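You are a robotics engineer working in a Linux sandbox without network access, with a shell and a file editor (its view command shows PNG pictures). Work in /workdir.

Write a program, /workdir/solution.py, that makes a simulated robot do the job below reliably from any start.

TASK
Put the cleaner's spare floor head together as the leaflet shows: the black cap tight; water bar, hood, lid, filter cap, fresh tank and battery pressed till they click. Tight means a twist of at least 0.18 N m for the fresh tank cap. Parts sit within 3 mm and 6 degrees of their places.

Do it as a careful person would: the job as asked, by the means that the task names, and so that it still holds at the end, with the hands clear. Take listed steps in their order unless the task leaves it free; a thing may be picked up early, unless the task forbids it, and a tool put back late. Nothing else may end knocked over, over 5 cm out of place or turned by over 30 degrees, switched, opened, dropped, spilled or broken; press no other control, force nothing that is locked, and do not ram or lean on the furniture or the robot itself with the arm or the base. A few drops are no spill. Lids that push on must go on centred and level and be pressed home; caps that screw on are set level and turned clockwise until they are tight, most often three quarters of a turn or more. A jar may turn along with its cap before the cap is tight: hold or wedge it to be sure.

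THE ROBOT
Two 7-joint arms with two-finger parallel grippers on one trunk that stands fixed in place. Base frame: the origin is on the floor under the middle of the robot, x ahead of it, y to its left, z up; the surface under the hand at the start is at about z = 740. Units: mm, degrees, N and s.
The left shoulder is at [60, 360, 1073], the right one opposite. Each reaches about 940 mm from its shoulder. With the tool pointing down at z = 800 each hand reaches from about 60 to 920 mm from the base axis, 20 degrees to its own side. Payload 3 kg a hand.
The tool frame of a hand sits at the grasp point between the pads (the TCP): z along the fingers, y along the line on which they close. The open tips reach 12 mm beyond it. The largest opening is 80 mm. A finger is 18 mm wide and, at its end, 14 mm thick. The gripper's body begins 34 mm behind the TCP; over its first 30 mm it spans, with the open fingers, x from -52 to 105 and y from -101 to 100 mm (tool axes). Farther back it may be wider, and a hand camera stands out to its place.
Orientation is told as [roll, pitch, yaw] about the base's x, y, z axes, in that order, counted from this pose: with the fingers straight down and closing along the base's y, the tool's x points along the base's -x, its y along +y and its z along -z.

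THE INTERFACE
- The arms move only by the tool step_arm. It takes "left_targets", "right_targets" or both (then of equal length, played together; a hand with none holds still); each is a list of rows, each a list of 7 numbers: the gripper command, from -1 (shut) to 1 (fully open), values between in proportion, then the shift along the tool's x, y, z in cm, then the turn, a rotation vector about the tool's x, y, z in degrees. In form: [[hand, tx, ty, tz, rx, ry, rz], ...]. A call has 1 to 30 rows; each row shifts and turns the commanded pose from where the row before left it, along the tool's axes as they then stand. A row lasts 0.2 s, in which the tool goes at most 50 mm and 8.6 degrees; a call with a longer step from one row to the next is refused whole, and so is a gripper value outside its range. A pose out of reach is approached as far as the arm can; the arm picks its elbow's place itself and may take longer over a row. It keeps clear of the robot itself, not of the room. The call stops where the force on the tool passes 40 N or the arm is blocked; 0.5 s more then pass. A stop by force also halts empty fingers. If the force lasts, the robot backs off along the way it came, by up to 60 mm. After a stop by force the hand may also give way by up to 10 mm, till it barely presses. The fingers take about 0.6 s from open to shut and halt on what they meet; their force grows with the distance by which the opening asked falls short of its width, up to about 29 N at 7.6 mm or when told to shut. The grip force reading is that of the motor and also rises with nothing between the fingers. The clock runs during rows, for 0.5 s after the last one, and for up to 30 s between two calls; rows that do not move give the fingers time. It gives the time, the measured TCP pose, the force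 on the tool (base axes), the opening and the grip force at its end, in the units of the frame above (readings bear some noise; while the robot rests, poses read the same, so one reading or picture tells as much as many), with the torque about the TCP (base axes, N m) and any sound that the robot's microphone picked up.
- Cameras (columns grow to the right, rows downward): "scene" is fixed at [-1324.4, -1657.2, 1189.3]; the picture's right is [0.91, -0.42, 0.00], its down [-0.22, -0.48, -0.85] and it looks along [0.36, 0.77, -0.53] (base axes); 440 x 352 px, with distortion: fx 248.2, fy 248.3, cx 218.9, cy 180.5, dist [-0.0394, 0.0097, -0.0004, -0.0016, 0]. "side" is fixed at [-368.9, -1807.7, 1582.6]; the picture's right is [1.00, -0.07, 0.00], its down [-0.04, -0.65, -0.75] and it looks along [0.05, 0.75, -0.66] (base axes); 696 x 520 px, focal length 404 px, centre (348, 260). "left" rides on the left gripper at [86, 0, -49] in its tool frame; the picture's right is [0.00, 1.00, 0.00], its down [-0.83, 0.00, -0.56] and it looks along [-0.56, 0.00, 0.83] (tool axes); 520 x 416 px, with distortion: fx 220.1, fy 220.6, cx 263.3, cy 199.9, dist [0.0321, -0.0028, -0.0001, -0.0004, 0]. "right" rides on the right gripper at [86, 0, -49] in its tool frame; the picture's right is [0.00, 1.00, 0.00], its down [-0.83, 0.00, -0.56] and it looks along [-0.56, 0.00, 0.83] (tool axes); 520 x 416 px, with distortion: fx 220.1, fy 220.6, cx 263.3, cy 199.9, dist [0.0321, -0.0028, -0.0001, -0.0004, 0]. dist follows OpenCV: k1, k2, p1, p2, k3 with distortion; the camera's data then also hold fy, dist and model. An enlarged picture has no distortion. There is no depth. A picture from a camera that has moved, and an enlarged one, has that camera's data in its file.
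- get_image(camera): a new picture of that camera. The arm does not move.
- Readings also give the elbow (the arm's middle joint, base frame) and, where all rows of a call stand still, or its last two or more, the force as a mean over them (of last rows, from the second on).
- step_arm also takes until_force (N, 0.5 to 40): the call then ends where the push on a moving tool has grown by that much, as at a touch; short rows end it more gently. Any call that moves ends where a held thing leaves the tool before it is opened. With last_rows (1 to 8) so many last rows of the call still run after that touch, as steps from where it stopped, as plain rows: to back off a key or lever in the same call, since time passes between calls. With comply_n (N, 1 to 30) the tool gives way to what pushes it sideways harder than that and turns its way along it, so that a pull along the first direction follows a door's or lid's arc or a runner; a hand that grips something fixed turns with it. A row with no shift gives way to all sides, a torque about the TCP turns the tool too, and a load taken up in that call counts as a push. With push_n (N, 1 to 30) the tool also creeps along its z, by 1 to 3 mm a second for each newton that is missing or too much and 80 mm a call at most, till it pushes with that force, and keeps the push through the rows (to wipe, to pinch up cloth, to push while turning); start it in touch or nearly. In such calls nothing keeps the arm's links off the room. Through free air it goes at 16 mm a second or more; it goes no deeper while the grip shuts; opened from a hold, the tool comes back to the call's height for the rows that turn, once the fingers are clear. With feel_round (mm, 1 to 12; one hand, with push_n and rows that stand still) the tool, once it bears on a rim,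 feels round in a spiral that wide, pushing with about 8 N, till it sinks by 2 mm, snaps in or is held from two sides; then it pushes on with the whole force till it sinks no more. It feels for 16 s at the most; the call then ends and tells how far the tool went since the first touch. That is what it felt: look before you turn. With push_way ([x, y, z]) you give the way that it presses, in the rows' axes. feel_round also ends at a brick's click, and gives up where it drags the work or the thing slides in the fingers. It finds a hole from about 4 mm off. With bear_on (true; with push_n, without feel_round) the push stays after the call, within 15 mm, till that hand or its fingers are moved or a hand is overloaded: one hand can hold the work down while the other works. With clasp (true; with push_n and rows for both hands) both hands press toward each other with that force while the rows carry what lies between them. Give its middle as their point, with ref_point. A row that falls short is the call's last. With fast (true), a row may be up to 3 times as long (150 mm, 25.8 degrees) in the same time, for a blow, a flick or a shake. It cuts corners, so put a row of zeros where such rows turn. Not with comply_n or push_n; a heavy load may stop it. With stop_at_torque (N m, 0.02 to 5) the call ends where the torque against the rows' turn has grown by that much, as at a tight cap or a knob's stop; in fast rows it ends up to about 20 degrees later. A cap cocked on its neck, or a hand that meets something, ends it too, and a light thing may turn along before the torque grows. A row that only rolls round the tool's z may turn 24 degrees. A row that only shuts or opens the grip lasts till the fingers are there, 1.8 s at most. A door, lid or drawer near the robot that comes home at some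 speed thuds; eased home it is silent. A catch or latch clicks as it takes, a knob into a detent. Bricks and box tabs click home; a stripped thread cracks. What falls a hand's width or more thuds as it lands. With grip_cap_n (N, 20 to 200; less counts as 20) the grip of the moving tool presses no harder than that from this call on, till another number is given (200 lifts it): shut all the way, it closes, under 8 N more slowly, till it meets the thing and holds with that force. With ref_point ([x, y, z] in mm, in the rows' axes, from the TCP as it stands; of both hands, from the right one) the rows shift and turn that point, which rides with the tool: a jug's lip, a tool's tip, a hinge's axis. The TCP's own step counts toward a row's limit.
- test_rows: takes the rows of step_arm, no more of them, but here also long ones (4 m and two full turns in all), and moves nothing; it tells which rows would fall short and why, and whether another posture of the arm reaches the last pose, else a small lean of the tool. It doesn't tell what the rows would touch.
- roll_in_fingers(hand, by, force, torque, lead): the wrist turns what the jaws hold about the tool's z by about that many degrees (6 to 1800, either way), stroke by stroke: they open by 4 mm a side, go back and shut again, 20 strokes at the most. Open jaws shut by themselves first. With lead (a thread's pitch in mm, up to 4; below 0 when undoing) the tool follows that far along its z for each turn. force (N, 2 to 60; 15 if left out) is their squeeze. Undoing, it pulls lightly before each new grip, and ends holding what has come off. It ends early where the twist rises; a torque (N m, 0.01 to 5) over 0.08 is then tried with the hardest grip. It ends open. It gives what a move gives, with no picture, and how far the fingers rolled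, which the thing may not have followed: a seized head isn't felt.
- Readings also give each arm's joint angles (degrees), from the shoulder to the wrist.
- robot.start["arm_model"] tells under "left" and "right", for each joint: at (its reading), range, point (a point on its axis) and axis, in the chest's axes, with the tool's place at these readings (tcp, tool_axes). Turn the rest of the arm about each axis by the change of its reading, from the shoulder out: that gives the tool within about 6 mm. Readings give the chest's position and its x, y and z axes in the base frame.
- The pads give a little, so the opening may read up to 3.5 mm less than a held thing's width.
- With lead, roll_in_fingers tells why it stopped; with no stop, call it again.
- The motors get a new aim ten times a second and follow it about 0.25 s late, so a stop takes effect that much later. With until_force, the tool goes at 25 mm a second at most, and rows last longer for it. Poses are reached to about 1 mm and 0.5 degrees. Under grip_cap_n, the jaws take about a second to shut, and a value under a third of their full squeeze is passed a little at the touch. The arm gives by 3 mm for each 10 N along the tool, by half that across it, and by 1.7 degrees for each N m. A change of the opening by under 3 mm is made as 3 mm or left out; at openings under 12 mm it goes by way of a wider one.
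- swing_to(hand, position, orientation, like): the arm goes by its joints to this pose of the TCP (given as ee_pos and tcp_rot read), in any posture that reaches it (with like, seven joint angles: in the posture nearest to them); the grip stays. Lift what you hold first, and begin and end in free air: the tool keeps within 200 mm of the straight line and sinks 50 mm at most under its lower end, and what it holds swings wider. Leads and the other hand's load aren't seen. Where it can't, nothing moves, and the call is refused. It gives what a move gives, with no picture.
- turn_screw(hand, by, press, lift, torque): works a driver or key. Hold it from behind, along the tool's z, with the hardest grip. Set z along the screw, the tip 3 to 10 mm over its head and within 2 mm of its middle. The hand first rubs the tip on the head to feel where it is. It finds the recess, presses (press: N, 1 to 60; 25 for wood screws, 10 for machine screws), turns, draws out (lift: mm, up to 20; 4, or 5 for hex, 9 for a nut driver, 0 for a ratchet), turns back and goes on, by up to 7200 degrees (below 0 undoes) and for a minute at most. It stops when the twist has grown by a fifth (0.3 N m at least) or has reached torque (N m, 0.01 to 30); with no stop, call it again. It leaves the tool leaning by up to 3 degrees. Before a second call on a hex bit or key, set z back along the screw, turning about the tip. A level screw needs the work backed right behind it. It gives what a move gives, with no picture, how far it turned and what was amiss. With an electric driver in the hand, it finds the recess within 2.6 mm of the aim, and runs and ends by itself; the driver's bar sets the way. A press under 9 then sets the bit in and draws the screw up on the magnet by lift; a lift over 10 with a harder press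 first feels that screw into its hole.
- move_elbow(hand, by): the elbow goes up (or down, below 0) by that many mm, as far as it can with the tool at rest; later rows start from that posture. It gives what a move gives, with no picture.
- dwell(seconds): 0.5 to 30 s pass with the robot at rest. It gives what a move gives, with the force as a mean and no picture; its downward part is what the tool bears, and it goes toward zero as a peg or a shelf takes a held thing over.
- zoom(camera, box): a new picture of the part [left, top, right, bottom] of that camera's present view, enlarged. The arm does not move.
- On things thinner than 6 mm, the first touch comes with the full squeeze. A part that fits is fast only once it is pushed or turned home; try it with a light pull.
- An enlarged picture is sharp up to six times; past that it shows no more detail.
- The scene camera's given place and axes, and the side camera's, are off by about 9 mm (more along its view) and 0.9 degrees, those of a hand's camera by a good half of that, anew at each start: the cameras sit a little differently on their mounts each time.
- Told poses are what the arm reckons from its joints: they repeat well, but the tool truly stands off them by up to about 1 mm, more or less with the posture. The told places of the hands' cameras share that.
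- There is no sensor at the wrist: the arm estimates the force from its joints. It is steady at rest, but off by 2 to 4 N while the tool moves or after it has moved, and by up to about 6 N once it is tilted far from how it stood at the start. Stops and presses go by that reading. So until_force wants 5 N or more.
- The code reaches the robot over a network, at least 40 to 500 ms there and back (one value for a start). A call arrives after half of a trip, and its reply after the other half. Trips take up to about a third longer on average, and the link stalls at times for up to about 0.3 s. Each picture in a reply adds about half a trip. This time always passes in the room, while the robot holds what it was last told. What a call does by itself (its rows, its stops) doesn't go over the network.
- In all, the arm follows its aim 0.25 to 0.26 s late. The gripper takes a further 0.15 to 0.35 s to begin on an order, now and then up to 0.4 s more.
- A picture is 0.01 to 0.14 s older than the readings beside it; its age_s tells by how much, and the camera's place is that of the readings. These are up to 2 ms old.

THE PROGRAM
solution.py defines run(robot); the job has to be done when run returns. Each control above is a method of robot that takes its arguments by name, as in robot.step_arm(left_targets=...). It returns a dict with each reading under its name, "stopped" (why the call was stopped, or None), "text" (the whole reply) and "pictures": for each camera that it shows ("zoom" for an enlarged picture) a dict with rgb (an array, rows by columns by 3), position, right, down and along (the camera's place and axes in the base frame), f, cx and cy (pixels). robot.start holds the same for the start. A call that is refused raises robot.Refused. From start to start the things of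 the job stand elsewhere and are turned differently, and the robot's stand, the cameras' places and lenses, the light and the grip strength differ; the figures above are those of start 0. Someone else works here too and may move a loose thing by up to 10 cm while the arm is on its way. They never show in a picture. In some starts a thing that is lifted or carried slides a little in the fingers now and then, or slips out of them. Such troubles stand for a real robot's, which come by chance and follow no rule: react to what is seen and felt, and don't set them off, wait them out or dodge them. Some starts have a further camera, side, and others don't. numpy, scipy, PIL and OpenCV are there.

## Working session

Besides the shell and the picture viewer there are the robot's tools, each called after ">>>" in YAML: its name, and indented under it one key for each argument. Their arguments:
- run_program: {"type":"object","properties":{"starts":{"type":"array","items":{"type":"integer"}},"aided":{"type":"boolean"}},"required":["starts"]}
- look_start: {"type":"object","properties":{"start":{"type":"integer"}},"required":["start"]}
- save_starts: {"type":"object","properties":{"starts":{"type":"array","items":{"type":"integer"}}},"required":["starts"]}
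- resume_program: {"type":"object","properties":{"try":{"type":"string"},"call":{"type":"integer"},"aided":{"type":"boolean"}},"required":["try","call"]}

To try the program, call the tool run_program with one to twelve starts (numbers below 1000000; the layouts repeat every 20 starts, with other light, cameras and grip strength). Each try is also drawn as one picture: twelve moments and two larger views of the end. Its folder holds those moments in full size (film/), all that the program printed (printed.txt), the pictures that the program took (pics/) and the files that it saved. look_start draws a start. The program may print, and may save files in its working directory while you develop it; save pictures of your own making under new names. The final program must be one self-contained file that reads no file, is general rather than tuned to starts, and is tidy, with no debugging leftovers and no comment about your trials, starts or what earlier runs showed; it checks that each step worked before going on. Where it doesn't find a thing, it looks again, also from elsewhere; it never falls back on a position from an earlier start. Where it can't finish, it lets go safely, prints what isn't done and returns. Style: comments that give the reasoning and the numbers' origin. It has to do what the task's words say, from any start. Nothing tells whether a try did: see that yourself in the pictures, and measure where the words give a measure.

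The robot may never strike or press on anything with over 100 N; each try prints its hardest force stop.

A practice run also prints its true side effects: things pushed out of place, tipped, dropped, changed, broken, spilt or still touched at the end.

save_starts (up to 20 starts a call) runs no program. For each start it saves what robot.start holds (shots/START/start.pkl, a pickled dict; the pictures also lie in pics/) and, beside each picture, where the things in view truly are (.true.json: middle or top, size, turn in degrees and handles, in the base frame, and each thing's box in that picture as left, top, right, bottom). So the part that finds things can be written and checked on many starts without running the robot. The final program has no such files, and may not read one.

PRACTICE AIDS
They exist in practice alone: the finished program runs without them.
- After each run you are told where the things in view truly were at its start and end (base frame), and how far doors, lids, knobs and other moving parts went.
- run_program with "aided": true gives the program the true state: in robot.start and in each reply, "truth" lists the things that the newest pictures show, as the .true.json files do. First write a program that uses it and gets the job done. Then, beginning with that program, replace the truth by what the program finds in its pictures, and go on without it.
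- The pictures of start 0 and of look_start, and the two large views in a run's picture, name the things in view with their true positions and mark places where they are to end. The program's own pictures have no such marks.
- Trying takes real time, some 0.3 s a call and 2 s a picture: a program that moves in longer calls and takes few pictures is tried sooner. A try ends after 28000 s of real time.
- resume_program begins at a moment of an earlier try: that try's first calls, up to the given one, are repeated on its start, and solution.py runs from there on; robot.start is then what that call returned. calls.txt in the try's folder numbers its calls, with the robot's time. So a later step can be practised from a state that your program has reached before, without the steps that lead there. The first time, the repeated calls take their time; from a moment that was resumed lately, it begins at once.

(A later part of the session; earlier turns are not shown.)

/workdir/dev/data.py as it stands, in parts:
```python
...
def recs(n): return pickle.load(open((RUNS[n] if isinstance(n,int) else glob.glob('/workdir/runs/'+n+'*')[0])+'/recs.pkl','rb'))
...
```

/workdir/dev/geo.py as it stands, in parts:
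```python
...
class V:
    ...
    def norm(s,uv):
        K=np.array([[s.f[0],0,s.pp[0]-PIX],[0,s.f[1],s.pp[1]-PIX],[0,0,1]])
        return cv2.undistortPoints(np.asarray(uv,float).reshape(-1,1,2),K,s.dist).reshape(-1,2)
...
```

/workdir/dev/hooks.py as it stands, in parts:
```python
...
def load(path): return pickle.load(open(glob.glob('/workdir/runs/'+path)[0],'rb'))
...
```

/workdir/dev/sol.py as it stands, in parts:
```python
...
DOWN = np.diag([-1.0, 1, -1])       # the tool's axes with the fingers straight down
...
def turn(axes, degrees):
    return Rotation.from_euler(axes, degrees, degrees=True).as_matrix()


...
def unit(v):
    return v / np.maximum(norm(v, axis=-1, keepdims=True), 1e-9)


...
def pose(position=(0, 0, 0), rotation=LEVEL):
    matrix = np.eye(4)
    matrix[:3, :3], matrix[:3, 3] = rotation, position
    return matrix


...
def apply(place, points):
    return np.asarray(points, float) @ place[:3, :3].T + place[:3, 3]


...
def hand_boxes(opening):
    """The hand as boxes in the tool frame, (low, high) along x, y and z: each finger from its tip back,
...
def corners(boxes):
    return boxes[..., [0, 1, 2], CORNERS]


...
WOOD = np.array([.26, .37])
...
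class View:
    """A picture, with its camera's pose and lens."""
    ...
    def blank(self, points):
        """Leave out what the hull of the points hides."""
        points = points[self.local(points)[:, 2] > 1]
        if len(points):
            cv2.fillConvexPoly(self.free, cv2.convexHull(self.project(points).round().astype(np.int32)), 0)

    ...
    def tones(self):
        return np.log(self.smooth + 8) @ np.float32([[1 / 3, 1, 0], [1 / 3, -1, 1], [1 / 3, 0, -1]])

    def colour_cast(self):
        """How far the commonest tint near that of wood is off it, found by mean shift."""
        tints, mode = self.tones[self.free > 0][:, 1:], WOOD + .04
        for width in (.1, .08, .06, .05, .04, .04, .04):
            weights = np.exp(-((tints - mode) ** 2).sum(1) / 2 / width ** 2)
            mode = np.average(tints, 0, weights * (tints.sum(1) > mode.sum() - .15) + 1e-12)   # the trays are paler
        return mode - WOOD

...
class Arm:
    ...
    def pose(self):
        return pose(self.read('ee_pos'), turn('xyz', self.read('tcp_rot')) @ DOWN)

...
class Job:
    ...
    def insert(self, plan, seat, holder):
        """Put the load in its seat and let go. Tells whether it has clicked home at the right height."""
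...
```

```bash
cd /workdir; cat dev/sol.py dev/hooks.py | head -120; ls runs/050_start128/pics | head -30; head -30 runs/050_start128/printed.txt; ls runs/*/recs.pkl | wc -l
```

```text
import sys; sys.path.insert(0,'/workdir/dev')
import hooks
from hooks import attach,say,show,debug,keep,restore
"""Assemble the cleaner's spare floor head.

Every thing of the job has a small solid model. The hand cameras find the things by matching the models'
edges and colours, and the same models tell where the hand has room. Each part is sighted from close by,
gripped, measured in the fingers together with its seat, lowered until it touches, and then proved: by
its click, by the twist that it bears, or by another look. What goes wrong is looked at and tried again.

Units are mm, degrees and N. A pose is a 4 x 4 matrix, in the base frame unless said otherwise.
"""
import re
from contextlib import suppress
from dataclasses import dataclass, replace
from functools import cached_property

import cv2
import numpy as np
from numpy.linalg import inv, norm
from scipy.spatial import cKDTree
from scipy.spatial.transform import Rotation

# ---------------------------------------------------------------------------------------------- geometry

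TABLE = 740.0                       # height of the work top, from the task
TRAY = 4.0                          # a tray's floor lies this much higher
UP = np.array([0, 0, 1.0])
LEVEL = np.eye(3)
DOWN = np.diag([-1.0, 1, -1])       # the tool's axes with the fingers straight down
CORNERS = np.array([[i, j, k] for i in (0, 1) for j in (0, 1) for k in (0, 1)])


def turn(axes, degrees):
    return Rotation.from_euler(axes, degrees, degrees=True).as_matrix()


def spin(vector):
    """Rotation matrix of a rotation vector in degrees."""
    return cv2.Rodrigues(np.radians(np.asarray(vector, float)))[0]


def rotvec(rotation):
    return Rotation.from_matrix(rotation).as_rotvec(degrees=True)


def unit(v):
    return v / np.maximum(norm(v, axis=-1, keepdims=True), 1e-9)


def swing(a, b):
    """The shortest rotation, as a vector, that takes the direction a to b."""
    across = np.cross(a, b)
    return unit(across) * np.degrees(np.arctan2(norm(across), np.dot(a, b)))


def pose(position=(0, 0, 0), rotation=LEVEL):
    matrix = np.eye(4)
    matrix[:3, :3], matrix[:3, 3] = rotation, position
    return matrix


def nudge(step):
    """The pose of a shift (step[:3]) and a rotation vector (step[3:6])."""
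    return pose(step[:3], spin(step[3:6]))


def shifted(place, by):
    return pose(place[:3, 3] + by, place[:3, :3])


def lifted(place, height):
    return shifted(place, UP * height)


def upright(tool):
    """A tool's pose, turned the shortest way to point straight down."""
    return pose(tool[:3, 3], spin(swing(tool[:3, 2], -UP)) @ tool[:3, :3])


def leans(tool):
    """Whether a tool is more than 35 degrees off pointing down."""
    return tool[2, 2] > -.82


def apply(place, points):
    return np.asarray(points, float) @ place[:3, :3].T + place[:3, 3]


def distance(a, b):
    return norm(a[:3, 3] - b[:3, 3])


def angle(a, b):
    return norm(rotvec(a[:3, :3].T @ b[:3, :3]))


# ------------------------------------------------------------------------------------------------ shapes

class Solid:
    """A skin stretched over a stack of closed rings. Its colours are those of the first end, each band
    and the last end; the colour 'mark' is a print, which gives edges but no surface."""

    def __init__(self, rings, colour, closed=(True, True)):
        self.rings, self.closed = np.array(rings, float), closed
        self.colours = colour if isinstance(colour, list) else [colour] * (len(rings) + 1)

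    def at(self, position=(0, 0, 0), rotation=LEVEL):
        rings = self.rings @ rotation.T + position
        return Solid(rings if np.linalg.det(rotation) > 0 else rings[:, ::-1], self.colours, self.closed)

    def normals(self):
        """Outward normals: of the first end, of each band's facets, and of the last end."""
        rings, onward = self.rings, np.roll(self.rings, -1, 1)
        bands = unit(np.cross(onward[:-1] - rings[1:], onward[1:] - rings[:-1]))
        first, last = (unit(np.cross(rings[k], onward[k]).sum(0)) for k in (0, -1))
        return -first, bands, last

    def edges(self):
        """Each edge's two ends, the normals of the two faces that meet in it, and its colour."""
000_left.json
000_left.png
000_right.json
000_right.png
000_scene.json
000_scene.png
000_side.json
000_side.png
005_zoom.json
005_zoom.png
007_zoom.json
007_zoom.png
008_zoom.json
008_zoom.png
009_left.json
009_left.png
012_left.json
012_left.png
014_left.json
014_left.png
017_left.json
017_left.png
022_zoom.json
022_zoom.png
024_zoom.json
024_zoom.png
025_zoom.json
025_zoom.png
026_right.json
026_right.png
TROUBLE wheel it slipped from the fingers
Stopped: it slipped from the fingers. Not fitted: wheel, wheel, roller, roller, comb, comb, water bar, hood, dirty tank, basket, float, lid, foam filter, filter cap, fresh tank, sieve, black cap, battery.
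92
```

```bash
cd /workdir; cat dev/hooks.py; python3 - <<'E'
import cv2,numpy as np
fs=['009_left','012_left','014_left','017_left','026_right','000_left']
ims=[cv2.imread(f'runs/050_start128/pics/{f}.png') for f in fs]
cv2.imwrite('dev/t.png',np.vstack([np.hstack(ims[:3]),np.hstack(ims[3:])]))
E
```

```text
"""practice hooks, put before the program in the practice build only"""
import sys,pickle,time,glob; sys.path.insert(0,'/workdir/dev')
import numpy as np,cv2
np.set_printoptions(suppress=True,precision=2,linewidth=220)
from rec import Rec
G={}; S=dict(rb=None,n=0,t0=time.time(),resume=None)
def attach(robot):
    S['rb']=Rec(robot,0); return S['rb']
def say(*a): print(*a,file=S['rb'].file if S['rb'] else sys.stdout,flush=True); (S['rb'] and str(a[0]).startswith(('TROUBLE','ALL DONE')) and print(*a))
def show(T): return np.round(np.r_[T[:3,3],G['rotvec'](T[:3,:3])],1)
def draw(v,items,hiding=None):
    im=(255*(v.rgb[:,:,::-1]/255.)**.6).astype(np.uint8).copy(); cover=None if hiding is None else v.cover(hiding)
    for m,T in items:
        i=v.visible_edges(m,T,cover)
        for u in np.round(v.project(G['apply'](T,m.edge[i]))).astype(int): im[u[1],max(u[0]-1,0):u[0]+1]=(0,0,255)
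    return im
def debug(tag,v,items,hiding=None):
    rb=S['rb']
    if not rb: return
    im=draw(v,items,hiding); cv2.putText(im,f"{S['n']} #{rb.n} {tag}",(3,14),0,.5,(255,255,255),1); cv2.imwrite(f"ov_{S['n']:03d}.jpg",im); S['n']+=1
    for r in rb.log:
        if r['pic']['rgb'] is v.rgb: r.setdefault('fits',[]).append((tag,v.pose,v.cast,[(next((k for k in G['MODELS'] if G['MODELS'][k] is m),'?'),T) for m,T in items]))
def keep(J,done):
    rb=S['rb']
    pickle.dump(dict(now={k:v for k,v in J.rig.now.items() if k!='pictures'},pictures={k:p for k,p in rb.start['pictures'].items() if k in('left','right')},parts=[{k:v for k,v in vars(p).items() if k not in('kind','model')} for p in J.parts],arms=[(a.mount,a.cast,a.opening,a.aim) for a in J.arms],n=rb.n,done=done,ground=J.ground,clicks=J.rig.clicks),open(f'state_{done}.pkl','wb'))
    print(f"[step {done} at call {rb.n}, {time.time()-S['t0']:.0f} s]",file=rb.file)
def load(path): return pickle.load(open(glob.glob('/workdir/runs/'+path)[0],'rb'))
def put(J,D):
    for p,d in zip(J.parts,D['parts']): vars(p).update(d)
    for a,x in zip(J.arms,D['arms']): a.mount,a.cast,a.opening,a.aim=x
    J.ground=D['ground']; J.rig.clicks=D['clicks']
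def resume(path):
    S['pattern']=path
def restore(J):
    D=S['resume']
    if not D: return 0
    put(J,D); return D['done'] or -1
_attach=attach
def attach(robot):
    rb=_attach(robot)
    if S.get('pattern') and robot.start['time_s']>0:
        for f in sorted(glob.glob('/workdir/runs/'+S['pattern']+'*/state_*.pkl'),reverse=True):
            D=pickle.load(open(f,'rb'))
            if abs(D['now']['time_s']-robot.start['time_s'])<.35 and all(np.abs(np.subtract(D['now'][k],robot.start[k])).max()<1.5 for k in('left_ee_pos','right_ee_pos')): S['resume']=D; print('resumed',f,file=rb.file); break
        else: raise SystemExit('no state')
    D=S['resume']
    if D: rb.start={**D['now'],**rb.start,'pictures':D['pictures']}; rb.start.pop('heard',None); rb.state.update(D['now']); rb.n=D['n']
    return rb
```

View /workdir/dev/t.png

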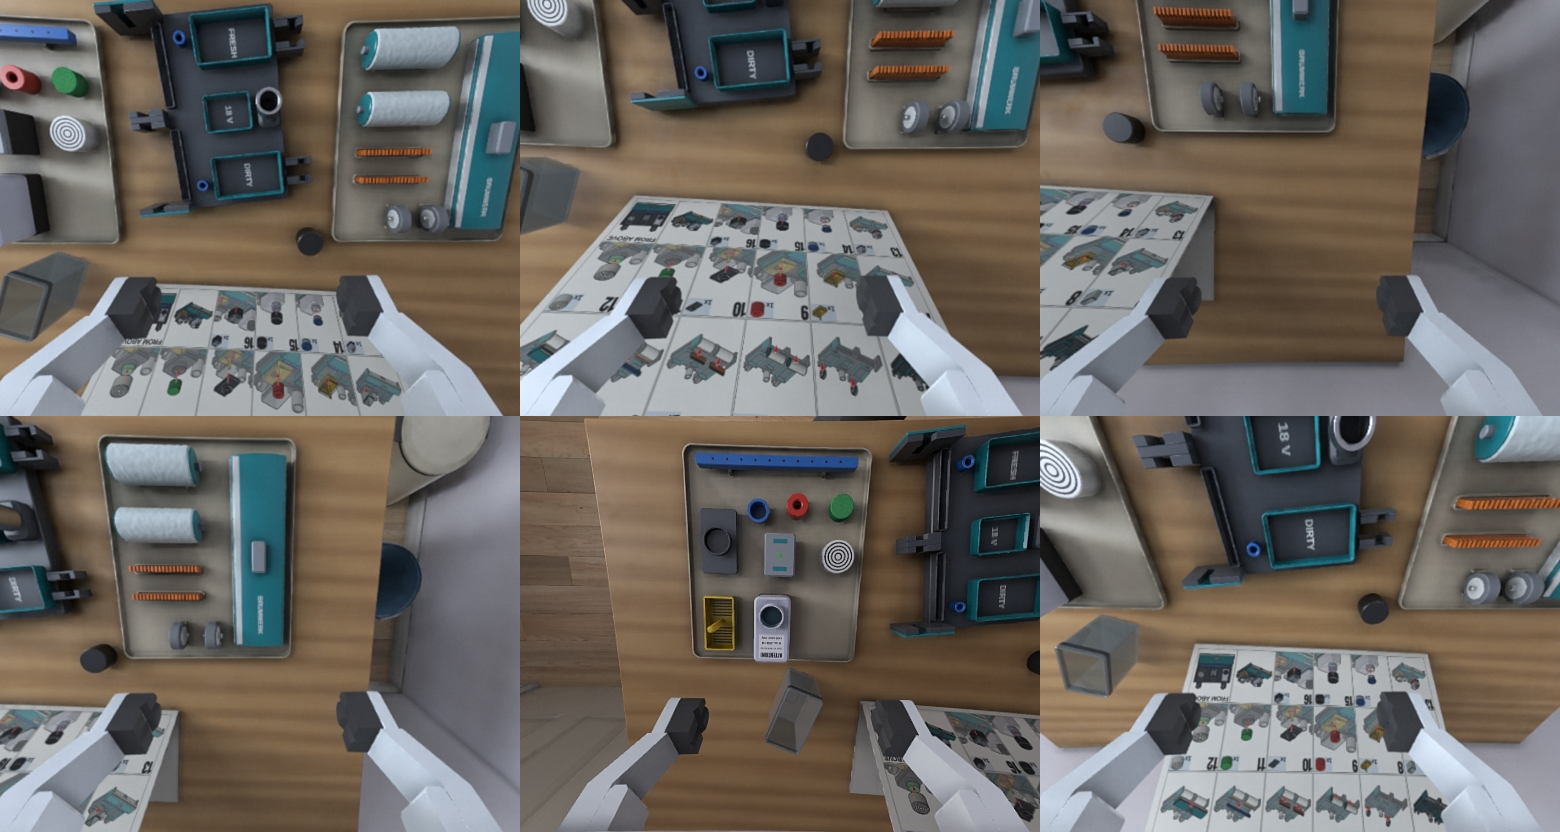

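```bash
cd /workdir; cat > dev/t_cast.py <<'E'
import sys,time,pickle,glob; sys.path.insert(0,'/workdir/dev')
from sol import *
def first_views(run):
    R=pickle.load(open(run+'/recs.pkl','rb')); out={}
    for r in R:
        for tag,P,cast,items in r.get('fits',[]):
            if tag=='survey':
                tool=pose(r['pos'],turn('xyz',r['rot'])@DOWN); v=View(r['pic'],P,cast)
                for b in hand_boxes(80)[:9]+[-1,1]: v.blank(apply(tool,np.clip(corners(b),[-99,-75,-45],[99,75,99])))
                v.tool=tool
                L=out.setdefault(r['hand'],[])
                if len(L)<(4 if r['hand']=='left' else 2): L.append(v)
                break
    return out
if __name__=='__main__':
    V=first_views('/workdir/runs/050_start128'); ims=[]
    for h in V:
        for v in V[h]:
            t=v.tones[v.free>0][:,1:]
            H=np.histogram2d(t[:,1],t[:,0],[np.arange(-.3,.8,.01)]*2)[0]
            im=cv2.resize(cv2.applyColorMap((255*(H/H.max())**.4).astype(np.uint8),cv2.COLORMAP_JET),None,fx=4,fy=4,interpolation=0)
            for p,c in ((WOOD,(255,255,255)),((0,0),(255,255,255)),(WOOD+v.colour_cast(),(0,0,0))): cv2.circle(im,tuple(((np.array(p)+.3)*400).astype(int)),6,c,1)
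            print(h,v.colour_cast().round(2),v.cast); ims.append(im)
    cv2.imwrite('dev/t.png',np.vstack([np.hstack(ims[:3]),np.hstack(ims[3:])]))
E
python3 build.py dev - >/dev/null; python3 dev/t_cast.py; cat build.py
```

```text
left [0.19 0.04] [0.19 0.04]
left [0.22 0.05] [0.19 0.04]
left [0.23 0.02] [0.19 0.04]
left [ 0.19 -0.05] [0.19 0.04]
right [-0.03 -0.08] [-0.03 -0.08]
right [-0.03 -0.08] [-0.03 -0.08]
"""python3 build.py dev [RUN/state_N.pkl] | final"""
import sys,glob,re
L=''.join(open(f).read() for f in sorted(glob.glob('/workdir/src/[0-9]_*.py'))).split('\n')
dev='\n'.join(l for l in L if not l.endswith('#FINAL'))
head="import sys; sys.path.insert(0,'/workdir/dev')\nimport hooks\nfrom hooks import attach,say,show,debug,keep,restore\n"
tail="\nhooks.G.update(globals())\n"
open('/workdir/dev/sol.py','w').write(head+dev+tail)
if sys.argv[1]=='final': open('/workdir/solution.py','w').write('\n'.join(re.sub(r'\s*#FINAL$','',l) for l in L if not l.endswith('#DEV')))
elif sys.argv[1]=='dev': open('/workdir/solution.py','w').write(head+dev+tail+(f"hooks.resume({sys.argv[2]!r})\n" if len(sys.argv)>2 and sys.argv[2]!='-' else '')+(open(sys.argv[3]).read() if len(sys.argv)>3 else ''))
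```

View /workdir/dev/t.png

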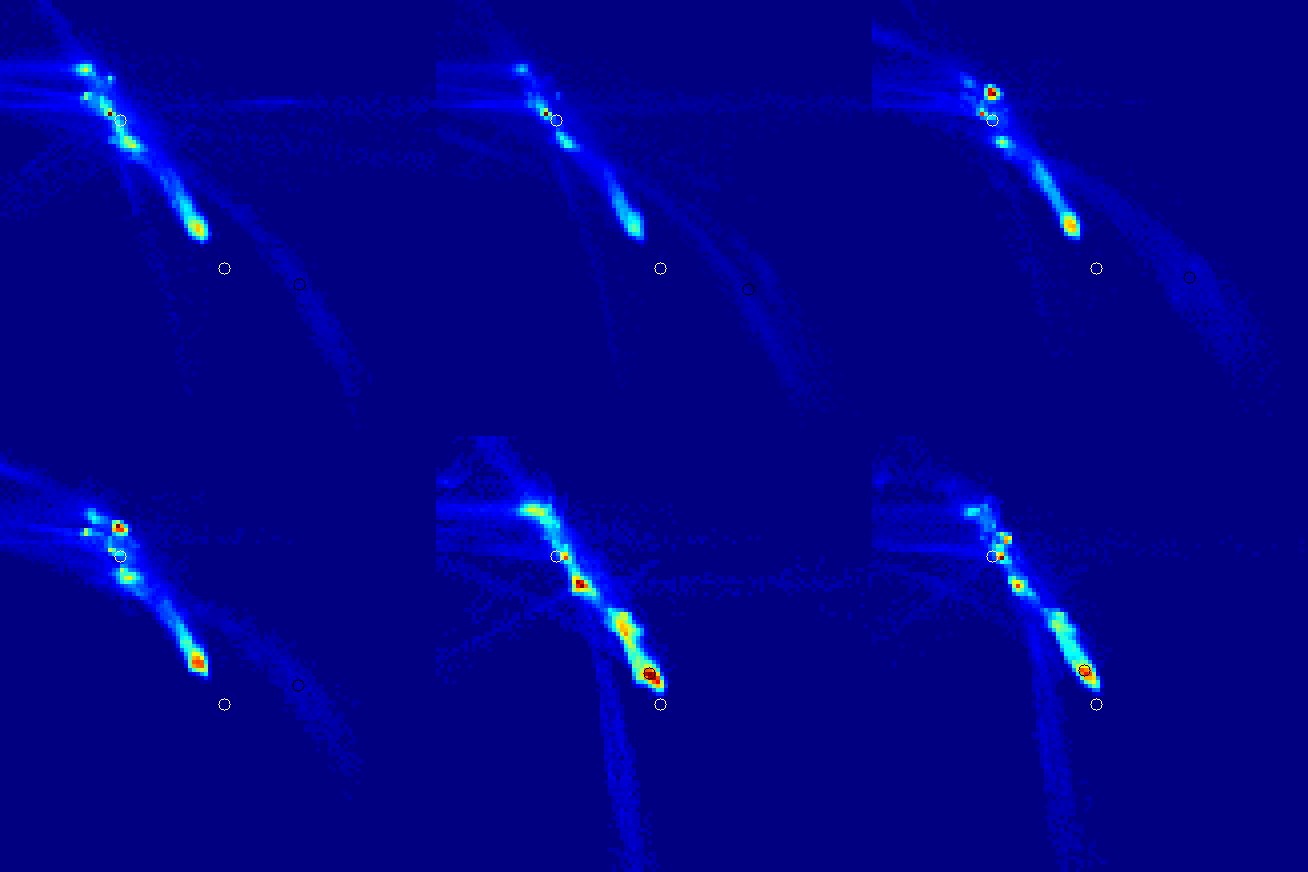

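```bash
cd /workdir; cat > dev/t_cast2.py <<'E'
from t_cast import *
def new_cast(views):
    tints=np.concatenate([v.tones[v.free>0][::3,1:] for v in views]); a,b=unit(WOOD)
    along,across=tints@[a,b],tints@[b,-a]
    brown=(abs(along-norm(WOOD))<.25)&(abs(across)<.15)
    mode=np.median(tints[brown&(along>np.median(along[brown]))],0)
    for width in (.06,.05,.04,.04,.04):
        mode=np.average(tints,0,np.exp(-((tints-mode)**2).sum(1)/2/width**2))
    return mode-WOOD
seen=set(); A=[]
for run in sorted(glob.glob('/workdir/runs/*_start*')):
    n=run.split('start')[-1]
    if n in seen or not glob.glob(run+'/recs.pkl'): continue
    try: V=first_views(run)
    except Exception as e: print(run,e); continue
    if len(V)<2: continue
    seen.add(n)
    for h in V:
        old=V[h][0].colour_cast(); new=np.array([new_cast([v]) for v in V[h]]); al=new_cast(V[h]); A.append([*old,*new[0],*al,*np.ptp(new,axis=0)])
        if abs(old-new[0]).max()>.008 or abs(al-new[0]).max()>.02: print(run[-12:],h,old.round(2),new.round(2).tolist(),al.round(2))
A=np.array(A); print(len(A)); print(A.min(0),A.max(0),A.mean(0),A.std(0),sep='\n')
E
cd dev; time python3 t_cast2.py
```

```text
/workdir/runs/012_start18 not enough values to unpack (expected 4, got 3)
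/workdir/runs/013_start18 not enough values to unpack (expected 4, got 3)
/workdir/runs/016_start18 not enough values to unpack (expected 4, got 3)
/workdir/runs/018_start200 not enough values to unpack (expected 4, got 3)
/workdir/runs/018_start202 not enough values to unpack (expected 4, got 3)
/workdir/runs/018_start203 not enough values to unpack (expected 4, got 3)
/workdir/runs/018_start206 not enough values to unpack (expected 4, got 3)
/workdir/runs/018_start208 not enough values to unpack (expected 4, got 3)
/workdir/runs/018_start209 not enough values to unpack (expected 4, got 3)
/020_start20 right [-0.03 -0.07] [[-0.03, -0.08], [0.01, -0.01]] [-0.   -0.03]
/026_start30 left [0.   0.06] [[0.01, 0.07], [0.0, 0.04], [0.01, 0.03], [0.01, 0.04]] [0.01 0.04]
/031_start47 left [0.09 0.1 ] [[0.09, 0.1], [0.08, 0.09], [0.09, 0.07], [0.09, 0.07]] [0.09 0.08]
/040_start98 right [-0.04 -0.05] [[-0.05, -0.07], [-0.04, -0.05]] [-0.04 -0.06]
050_start127 left [0.12 0.12] [[0.12, 0.12], [0.11, 0.09], [0.12, 0.08], [0.12, 0.09]] [0.12 0.09]
050_start128 left [0.19 0.04] [[-0.07, -0.11], [-0.07, -0.12], [-0.07, -0.11], [-0.07, -0.11]] [-0.07 -0.11]
80
[-0.06 -0.08 -0.07 -0.11 -0.07 -0.11  0.    0.  ]
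[0.19 0.12 0.12 0.12 0.12 0.12 0.04 0.07]
[0.01 0.01 0.01 0.   0.01 0.   0.01 0.01]
[0.04 0.05 0.04 0.05 0.04 0.05 0.01 0.01]
real	0m26.481s
user	0m21.950s
sys	0m2.126s
```

```bash
cd /workdir; for d in runs/03[3-9]_* runs/04[0]_* runs/050_*; do f=$d/moves.txt; [ -f $f ] && grep -m1 '^found' $f | python3 -c "
import sys
for l in sys.stdin:
    x=sorted((float(t.split(':')[1]),t.split(':')[0]) for t in l.split()[1:] if ':' in t)
    if len(x)>10: print('$d',x[:4])"; done; cat src/5_parts.py | sed -n 95,190p
```

```text
runs/034_start58 [(0.2, 'wheel'), (0.23, 'wheel'), (0.24, 'basket'), (0.29, 'leaflet')]
runs/034_start64 [(0.23, 'wheel'), (0.26, 'wheel'), (0.27, 'dirty'), (0.29, 'basket')]
runs/034_start65 [(0.23, 'wheel'), (0.23, 'wheel'), (0.31, 'basket'), (0.34, 'chassis')]
runs/034_start67 [(0.17, 'wheel'), (0.18, 'wheel'), (0.26, 'battery'), (0.26, 'leaflet')]
runs/034_start71 [(0.24, 'wheel'), (0.27, 'basket'), (0.31, 'lid'), (0.32, 'battery')]
runs/036_start80 [(0.16, 'dirty'), (0.23, 'wheel'), (0.25, 'wheel'), (0.29, 'leaflet')]
runs/036_start89 [(0.21, 'wheel'), (0.24, 'wheel'), (0.31, 'dirty'), (0.32, 'battery')]
runs/036_start90 [(0.24, 'wheel'), (0.26, 'wheel'), (0.3, 'battery'), (0.31, 'dirty')]
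runs/036_start92 [(0.21, 'wheel'), (0.25, 'wheel'), (0.3, 'basket'), (0.31, 'leaflet')]
runs/036_start93 [(0.07, 'comb'), (0.22, 'wheel'), (0.25, 'fresh'), (0.26, 'comb')]
runs/036_start94 [(0.23, 'wheel'), (0.24, 'chassis'), (0.25, 'battery'), (0.26, 'basket')]
runs/039_start92 [(0.23, 'wheel'), (0.23, 'wheel'), (0.3, 'basket'), (0.32, 'leaflet')]
runs/039_start93 [(0.22, 'wheel'), (0.25, 'comb'), (0.25, 'comb'), (0.27, 'dirty')]
runs/039_start94 [(0.22, 'wheel'), (0.26, 'battery'), (0.26, 'chassis'), (0.27, 'basket')]
runs/040_start112 [(0.26, 'wheel'), (0.29, 'comb'), (0.3, 'wheel'), (0.31, 'basket')]
runs/040_start95 [(0.23, 'wheel'), (0.27, 'battery'), (0.27, 'dirty'), (0.28, 'fresh')]
runs/040_start96 [(0.2, 'wheel'), (0.21, 'wheel'), (0.25, 'dirty'), (0.28, 'leaflet')]
runs/040_start97 [(0.22, 'dirty'), (0.25, 'wheel'), (0.27, 'wheel'), (0.28, 'battery')]
runs/040_start98 [(0.18, 'wheel'), (0.18, 'wheel'), (0.24, 'basket'), (0.24, 'leaflet')]
runs/040_start99 [(0.25, 'leaflet'), (0.25, 'wheel'), (0.28, 'comb'), (0.29, 'wheel')]
runs/050_start126 [(0.15, 'bar'), (0.22, 'wheel'), (0.25, 'wheel'), (0.3, 'leaflet')]
runs/050_start127 [(0.2, 'wheel'), (0.21, 'basket'), (0.24, 'battery'), (0.25, 'wheel')]
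runs/050_start128 [(0.03, 'battery'), (0.04, 'lid'), (0.06, 'comb'), (0.07, 'roller')]
runs/050_start129 [(0.21, 'wheel'), (0.23, 'wheel'), (0.26, 'lid'), (0.27, 'basket')]
runs/050_start130 [(0.24, 'battery'), (0.25, 'wheel'), (0.27, 'wheel'), (0.28, 'sieve')]
runs/050_start131 [(0.23, 'wheel'), (0.26, 'wheel'), (0.27, 'basket'), (0.32, 'battery')]
STEPS = [('wheel', (92, 116, 22.5), None), ('wheel', (-92, 116, 22.5), None),
         ('roller', (68, -102, 25), None), ('roller', (-68, -102, 25), None),
         ('comb', (68, -67, 22), None), ('comb', (-68, -67, 22), None),
         ('bar', (0, -38, 24), None), ('hood', (0, -94.3, 40), None),
         ('dirty', (92, 32, 22), None), ('basket', (92, 32, 26), 'dirty'), ('float', (92, 32, 29.8), 'basket'),
         ('lid', (92, 32, 94), 'dirty'), ('foam', (92, 32, 109), 'lid'), ('filter_cap', (92, 32, 109.5), 'lid'),
         ('fresh', (-92, 32, 22), None), ('sieve', (-92, 9, 94.6), 'fresh'), ('cap', (-92, 9, 103.5), 'fresh'),
         ('battery', (0, 14, 22), None)]
PITCH, THREAD = 3.0, 9.0    # the cap's thread and its length; the place above is where the cap rests unturned


class Part:
    def __init__(self, key):
        self.key, self.kind, self.model = key, KINDS[key], MODELS[key]
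        self.pose = None            # None while its place is not known
        self.seat = None            # its pose in the chassis' frame, once it is fitted
        self.score = 0              # how well it matched when it was first found
        self.just_found = False     # by a search since the hand last went for it
        self.ruled_out = []         # places where it was taken to be, and was not

    def points(self, every=1):
        return apply(self.pose, self.model.skin[::every])

    @property
    def middle(self):
        return apply(self.pose, self.model.middle)

    @property
    def floor(self):
        """How low the hand may go beside it: to a tray's floor, or lower if the part lies on the bare table."""
        return np.clip(self.points()[:, 2].min(), TABLE, TABLE + TRAY)

    def flips(self, place):
        """Its poses that fill the same box and that it can rest in. From afar these look alike."""
        middle = pose(self.model.middle)
        flips = [place @ middle @ pose(rotation=turn(axis, 180)) @ inv(middle)
                 for axis in ('xyz' if self.kind.fold == 1 else 'x')]
        return [flip for flip in flips if flip[2, 2] > -.7 or any(rest is UPSIDE_DOWN for rest in self.kind.falls)]

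    def twins(self, place):
        """The poses that come to the same as this one."""
        if self.key in ('wheel', 'roller'):
            level = unit(np.cross(UP, place[:3, 0]))
            place = pose(place[:3, 3], np.c_[place[:3, 0], level, np.cross(place[:3, 0], level)])
        return [place @ pose(rotation=turn('xz', [roll, yaw])) for roll in (LEANING if self.key == 'wheel' else [0])
                for yaw in np.linspace(0, 360, self.kind.fold or 24, endpoint=False)]

    def turn_between(self, a, b):
        """The least turn, as a vector, from pose a to pose b or a twin of it."""
        if self.key in ('wheel', 'roller'):
            return swing(a[:3, 0], b[:3, 0] * np.sign(a[:3, 0] @ b[:3, 0]))
        if self.kind.fold == 0:
            return swing(a[:3, 2], b[:3, 2])
        return min((rotvec(twin[:3, :3] @ a[:3, :3].T) for twin in self.twins(b)), key=norm)

    def tools_for(self, grip):
        """The tool poses for a grip, with the jaws level: they set a slightly rolled part straight."""
        tools = []
        for tool in (twin @ grip.tool for twin in self.twins(self.pose)):
            if abs(tool[2, 1]) < .4:
                level = spin(swing(tool[:3, 1], unit(tool[:3, 1] * [1, 1, 0]))) @ tool[:3, :3]
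                tools.append(pose(apply(tool, (0, 0, PADS)), level @ turn('xz', grip.slant)) @ pose((0, 0, -PADS)))
        return tools

    def standing(self, xy, rotation):
        """Its pose when it rests on the table in this orientation."""
        skin = self.model.skin @ rotation.T
        return pose(np.r_[xy - (rotation @ self.model.middle)[:2], TABLE - skin[:, 2].min()], rotation)


@dataclass
class Plan:
    cost: float
    part: Part
    arm: Arm
    grip: Grip
    pick: np.ndarray        # the tool's poses
    place: np.ndarray
    onward: 'Plan' = None   # the other arm's share, if that takes the part over in the air


@dataclass
class Load:
    part: Part
    pose: np.ndarray        # in the tool's frame
    width: float
    origin: np.ndarray      # where it was taken from

    def tool_at(self, tool, place):
        """The tool's pose, nearest to the given one, that brings the part to a place."""
        now = tool @ self.pose
        return pose(place[:3, 3], spin(self.part.turn_between(now, place)) @ now[:3, :3]) @ inv(self.pose)
```

```bash
cd /workdir; grep -v '^#' runs/050_start128/moves.txt | cut -c1-190 | grep -v '^ *[0-9]* \(step_arm\|zoom\|get_image\|move_elbow\)' | head -80
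```

```text
   #1 2s step r [399.8, -500.3, 1079.9] [0.0, 0.0, 0.0] F[0.4, -0.3, -1.6] T[0.0, 0.04, 0.0] w80.1 g0.0   
   #2 4s step l [538.2, 99.9, 1030.4] [-0.1, 23.9, -0.4] F[-0.6, 1.9, -0.7] T[-0.19, -0.02, 0.1] w80.1 g0.0   
   #3 6s step l [538.2, 99.9, 1030.4] [-0.1, 23.9, -0.4] F[-0.6, 1.9, -0.7] T[-0.19, -0.01, 0.1] w20.3 g0.0 {'grip_cap_n': 200}  
   #5 8s step l [538.2, 99.9, 1030.4] [-0.1, 23.9, -0.4] F[-0.7, 1.8, -0.7] T[-0.19, -0.02, 0.09] w79.8 g0.2 {'grip_cap_n': 200}  
mount left [ 5.7 -0.4 -0.4  0.1  0.5  0.2] 0.83
   #9 11s step l [693.4, 121.6, 1029.3] [-0.1, 23.9, 0.1] F[-0.5, 1.6, -0.9] T[0.02, -0.1, 0.1] w79.8 g0.1   
   #11 14s step l [718.5, 447.1, 1030.7] [-0.1, 23.9, 0.1] F[-0.9, 1.0, -0.5] T[-0.11, -0.15, 0.0] w79.8 g0.1   
   #13 16s step l [538.0, 449.9, 1030.9] [-0.1, 23.8, 0.1] F[-0.5, 1.4, -0.8] T[-0.06, 0.01, 0.03] w79.8 g0.0   
   #15 18s step l [399.8, 499.6, 1080.2] [0.1, 0.0, 0.1] F[0.3, -0.4, 0.5] T[0.11, -0.03, 0.13] w79.8 g0.1   
   #16 21s step r [538.4, -249.9, 1030.1] [0.1, 24.1, 0.2] F[-0.6, 0.3, -0.5] T[-0.07, -0.03, -0.12] w80.1 g0.0   
   #17 23s step r [538.3, -250.1, 1030.2] [0.2, 24.0, 0.2] F[-0.7, 0.3, -0.4] T[-0.09, -0.03, -0.12] w20.3 g0.1 {'grip_cap_n': 200}  
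   #19 25s step r [538.3, -250.1, 1030.2] [0.2, 24.0, 0.2] F[-0.5, 0.5, -0.4] T[-0.1, -0.03, -0.11] w80.1 g0.2 {'grip_cap_n': 200}  
mount right [-1.6 -5.9 -8.2  0.2 -0.8 -0.2] 0.77
   #23 28s step r [719.3, -255.1, 1030.0] [0.2, 24.0, 0.2] F[-3.5, 0.3, -0.9] T[-0.21, -0.22, 0.17] w80.1 g0.1   
found chassis:0.18 leaflet:0.09 hood:0.32 bar:0.67 roller:0.11 roller:0.07 basket:0.42 float:0.30 foam:0.65 comb:0.08 comb:0.06 sieve:0.54 filter_cap:0.22 fresh:0.08 battery:0.03 lid:0.04 di
[step 0 at call 24, 107 s]
   #25 58s step r [399.7, -499.6, 1080.8] [-0.2, 0.2, 0.1] F[-0.2, -0.5, -0.6] T[-0.07, 0.03, 0.0] w80.1 g0.0   
   #26 61s step l [538.7, 99.6, 1029.9] [0.2, 24.2, -0.1] F[-0.5, 1.8, -0.8] T[-0.11, 0.15, 0.0] w79.8 g0.2   
   #28 63s step l [693.2, 121.5, 1030.0] [0.1, 24.2, 0.3] F[-1.5, 1.5, 0.1] T[-0.17, -0.19, 0.05] w79.8 g0.1   
   #30 66s step l [718.4, 446.7, 1030.4] [0.1, 24.2, 0.3] F[-1.4, 2.3, -0.2] T[-0.23, -0.02, 0.14] w79.8 g0.0   
   #32 69s step l [538.5, 450.5, 1030.5] [0.1, 23.9, -0.1] F[-0.4, 2.1, -0.6] T[-0.23, 0.13, -0.04] w79.8 g0.0   
   #34 71s step l [400.1, 499.7, 1079.6] [-0.1, -0.1, -0.1] F[1.0, -0.1, -0.1] T[0.17, 0.07, -0.17] w79.8 g0.1   
   #35 74s step r [539.5, -249.9, 1030.8] [-0.1, 23.8, -0.3] F[-2.5, 0.1, -0.2] T[-0.09, -0.21, -0.01] w80.1 g0.0   
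   #37 76s step r [719.2, -254.6, 1030.9] [-0.1, 23.9, 0.1] F[-0.9, 0.2, 0.4] T[-0.08, -0.17, 0.04] w80.1 g0.0   
dirty right cost 3.3 pick [ 684.6 -239.6  811.7   -0.1   -0.5  -22.8] place [ 713. -440.  815.    0.    0.   30.] room 10 10
   #39 82s step r [684.5, -240.8, 895.8] [0.0, 0.2, -23.0] F[-0.9, -0.5, -0.7] T[-0.02, -0.09, 0.05] w80.1 g0.0   
 seen [ 0.1  0.1 -1.4  0.1  0.3  0.1] 0.57 0.32 [0.24 0.35]
   #41 83s step r [684.6, -239.2, 865.5] [0.1, -0.6, -23.0] F[-0.1, -0.1, -1.2] T[-0.04, -0.02, 0.06] w70.0 g0.0   
   #42 86s step r [685.3, -239.8, 810.8] [0.0, -0.5, -22.5] F[0.3, -0.5, -0.4] T[0.02, 0.01, -0.02] w70.0 g0.0 {'until_force': 8}  
   #43 88s step r [685.2, -239.9, 810.5] [-0.1, -0.5, -22.5] F[0.4, -0.5, -0.3] T[-0.05, 0.05, 0.01] w56.0 g33.2 {'grip_cap_n': 200}  
   #44 89s step r [685.0, -240.0, 840.3] [0.0, -0.5, -22.5] F[0.0, 0.2, -2.5] T[-0.05, -0.03, 0.03] w56.0 g33.8   
   #45 92s step r [713.2, -439.7, 844.5] [0.0, -0.1, 29.6] F[-0.5, -0.2, -1.5] T[-0.03, -0.04, 0.07] w56.0 g34.1   
   #46 95s step r [713.6, -440.0, 810.4] [0.0, -0.3, 30.1] F[-0.6, -1.9, 1.3] T[0.08, -0.2, 0.12] w56.0 g33.5 {'until_force': 8}  
   #47 96s step r [713.4, -440.2, 809.1] [0.0, 0.0, 30.1] F[-0.7, -0.1, -0.6] T[-0.08, -0.15, -0.01] w63.0 g0.2 {'grip_cap_n': 200}  
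   #48 98s step r [712.8, -439.8, 854.3] [0.0, 0.0, 30.1] F[0.5, -0.7, -2.4] T[0.03, 0.08, 0.02] w63.0 g0.1   
   #49 102s step r [399.7, -499.4, 1079.5] [0.0, 0.0, -0.2] F[-0.4, -0.2, -0.8] T[-0.11, 0.02, 0.05] w63.0 g0.0   
   #50 105s step l [539.1, 99.6, 1030.2] [-0.1, 23.8, 0.2] F[-1.6, 1.3, -0.5] T[-0.03, -0.11, 0.03] w79.8 g0.0   
   #52 107s step l [693.5, 121.5, 1030.4] [-0.1, 23.8, 0.2] F[-2.0, 1.2, -0.5] T[-0.02, -0.16, 0.03] w79.8 g0.0   
   #54 110s step l [719.8, 446.4, 1031.4] [0.0, 23.9, 0.1] F[0.2, 0.9, -0.3] T[-0.03, 0.09, -0.1] w79.8 g0.1   
   #56 113s step l [539.0, 450.4, 1031.0] [0.1, 24.0, 0.1] F[-0.3, 1.5, -1.2] T[-0.14, 0.12, 0.01] w79.8 g0.1   
   #58 115s step l [400.1, 500.5, 1080.7] [0.0, 0.0, -0.1] F[-0.2, -0.2, -0.1] T[0.04, 0.0, -0.09] w79.8 g0.0   
   #59 118s step r [539.1, -249.6, 1030.5] [-0.2, 23.9, -0.2] F[-2.7, -1.1, -0.8] T[0.03, -0.23, 0.06] w80.1 g0.1   
   #61 120s step r [719.3, -254.2, 1029.8] [-0.2, 23.9, -0.1] F[-1.7, -1.2, 0.7] T[0.06, -0.1, 0.0] w80.1 g0.0   
dirty right cost 4.3 pick [ 713.1 -440.3  810.2    0.1   -0.3   30.1] place [ 782. -296.  815.    0.    0.   60.] room 10 10
   #63 126s step r [713.6, -439.6, 892.7] [0.0, 0.2, 30.1] F[0.2, -1.6, -0.2] T[0.01, 0.01, 0.08] w80.1 g0.0   
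 seen [ 1.4  0.8  0.6  0.4 -1.2 -0.2] 0.55 0.39 [0.45 0.68]
   #65 128s step r [713.3, -439.8, 865.4] [-0.1, -0.6, 30.1] F[-1.7, -1.3, -1.1] T[0.04, -0.17, 0.03] w70.0 g0.0   
   #66 130s step r [713.5, -440.2, 810.5] [-0.1, -0.6, 30.1] F[0.4, 1.2, -0.5] T[-0.16, 0.0, 0.0] w70.0 g0.0 {'until_force': 8}  
   #67 132s step r [713.4, -440.2, 810.4] [-0.1, -0.6, 29.8] F[0.2, -0.1, -0.6] T[-0.08, 0.04, 0.0] w56.0 g33.6 {'grip_cap_n': 200}  
   #68 134s step r [712.9, -439.6, 840.5] [-0.1, -0.6, 29.8] F[0.3, 1.4, -1.6] T[-0.26, 0.03, -0.1] w56.0 g33.8   
   #69 136s step r [781.6, -295.9, 844.8] [0.0, -0.3, 60.0] F[0.3, 0.5, -2.9] T[-0.11, 0.07, 0.09] w56.0 g33.7   
   #70 138s step r [782.7, -295.7, 810.7] [0.0, -0.4, 60.1] F[-0.3, -0.7, 1.5] T[0.0, 0.0, 0.09] w56.0 g33.8 {'until_force': 8}  
   #71 140s step r [782.6, -295.6, 809.6] [0.2, 0.0, 60.1] F[-0.2, -0.1, -1.7] T[-0.09, 0.04, 0.08] w63.0 g0.1 {'grip_cap_n': 200}  
   #72 142s step r [782.1, -296.3, 854.5] [0.2, 0.0, 60.0] F[-1.0, -0.8, -1.7] T[-0.02, -0.06, -0.11] w63.0 g0.2   
   #73 146s step r [399.5, -499.1, 1078.9] [0.1, -0.2, -0.1] F[0.2, 0.2, -1.3] T[-0.09, 0.09, 0.07] w63.0 g0.1   
   #74 149s step l [538.8, 99.8, 1030.1] [0.0, 24.1, -0.1] F[-1.4, 1.8, 0.2] T[-0.16, -0.2, 0.07] w79.8 g0.1   
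   #75 150s move l [538.1, 100.4, 1030.5] [0.0, 24.1, -0.1] F[-0.7, 2.0, -0.1] T[-0.13, -0.06, 0.06] w79.8 g0.0 {'by': 300}  left hand out of reach, approached as far as the arm can: row 1 
   #77 152s step l [691.9, 121.1, 1030.4] [0.0, 24.1, -0.1] F[-0.9, 1.5, 0.6] T[0.01, -0.17, 0.11] w79.8 g0.1   
   #78 153s move l [691.8, 121.2, 1030.6] [0.0, 24.1, -0.1] F[-0.9, 1.5, 0.7] T[0.01, -0.17, 0.12] w79.8 g0.0 {'by': 300}  left hand out of reach, approached as far as the arm can: row 1 
   #80 156s step l [719.0, 445.9, 1030.6] [0.0, 24.1, -0.1] F[-1.2, 1.4, -1.3] T[-0.31, -0.08, -0.12] w79.8 g0.0   
   #82 159s step l [538.8, 450.3, 1030.7] [0.0, 24.1, -0.1] F[-1.4, 2.0, -1.0] T[-0.23, -0.17, -0.1] w79.8 g0.0   
   #84 161s step l [400.5, 500.6, 1080.2] [-0.2, 0.1, -0.2] F[0.6, 0.6, 0.2] T[0.1, 0.08, 0.0] w79.8 g0.1   
   #85 164s step r [538.8, -249.9, 1030.0] [-0.1, 24.1, 0.0] F[-1.4, -0.5, -0.2] T[-0.05, -0.16, 0.02] w80.1 g0.1   
   #86 165s move r [538.8, -250.0, 1030.2] [-0.1, 24.1, 0.0] F[-1.7, -0.4, -0.2] T[-0.05, -0.19, 0.01] w80.1 g0.1 {'by': 300}  right hand out of reach, approached as far as the arm can: row 
   #88 167s step r [718.8, -254.7, 1030.0] [-0.1, 24.1, 0.0] F[-1.5, -0.1, 0.4] T[-0.05, -0.25, 0.08] w80.1 g0.1   
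   #89 168s move r [718.4, -254.3, 1030.2] [0.0, 24.0, 0.1] F[-1.5, -0.1, 0.3] T[-0.08, -0.14, -0.02] w80.1 g0.1 {'by': 300}  right hand out of reach, approached as far as the arm can: row 1
dirty right cost 4.3 pick [ 782.7 -295.7  811.1    0.2   -0.4   60.1] place [ 713. -440.  815.    0.    0.   30.] room 10 10
   #91 175s step r [782.7, -296.0, 893.9] [0.2, -0.2, 59.9] F[-0.5, -0.3, -0.7] T[-0.1, 0.01, 0.09] w80.1 g0.1   
   #92 176s move r [782.6, -296.0, 894.3] [0.2, -0.2, 59.8] F[-0.4, 0.0, 0.2] T[-0.08, -0.01, 0.04] w80.1 g0.0 {'by': 300}  right hand out of reach, approached as far as the arm can: row 1 
 seen [-1.1  0.  -0.4  0.2  1.1  0.1] 0.54 0.4 [0.44 0.73]
   #94 178s step r [782.9, -296.1, 866.0] [0.0, -0.6, 60.3] F[-0.9, -1.0, 0.2] T[-0.06, -0.02, 0.08] w70.0 g0.0   
   #95 180s step r [783.0, -295.2, 810.2] [0.0, -0.6, 60.3] F[-0.6, -0.1, -0.9] T[-0.05, -0.13, 0.07] w70.0 g0.0 {'until_force': 8}  
   #96 182s step r [782.9, -295.2, 810.2] [0.0, -0.6, 60.3] F[-0.4, 0.0, -0.6] T[-0.1, -0.13, 0.06] w56.0 g33.6 {'grip_cap_n': 200}  
   #97 184s step r [782.4, -295.7, 840.3] [0.0, -0.6, 60.3] F[-1.2, -0.2, -2.2] T[-0.07, -0.11, -0.09] w56.0 g33.9   
   #98 186s step r [713.4, -439.8, 844.8] [-0.1, 0.0, 30.1] F[-0.9, 0.1, -2.6] T[-0.19, -0.13, 0.02] w56.0 g33.9   
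   #99 189s step r [713.7, -439.8, 810.6] [-0.1, -0.3, 30.1] F[-0.4, -0.5, 1.5] T[-0.06, -0.16, 0.06] w56.0 g33.9 {'until_force': 8}  
   #100 190s step r [713.6, -439.8, 808.6] [-0.1, -0.3, 30.1] F[-0.9, 0.0, -0.9] T[-0.12, -0.16, 0.05] w63.0 g0.0 {'grip_cap_n': 200}  
   #101 192s step r [713.3, -439.5, 854.1] [-0.1, -0.4, 30.1] F[-0.2, -0.2, -0.4] T[-0.01, -0.06, -0.02] w63.0 g0.1   
   #102 195s step r [399.9, -498.6, 1080.6] [-0.2, 0.2, -0.4] F[-0.4, 0.6, -1.0] T[-0.17, -0.06, 0.03] w63.0 g0.1   
   #103 199s step l [538.2, 99.7, 1030.2] [0.0, 23.8, 0.0] F[-0.1, 3.2, -0.7] T[-0.39, -0.01, 0.06] w79.8 g0.1   
```

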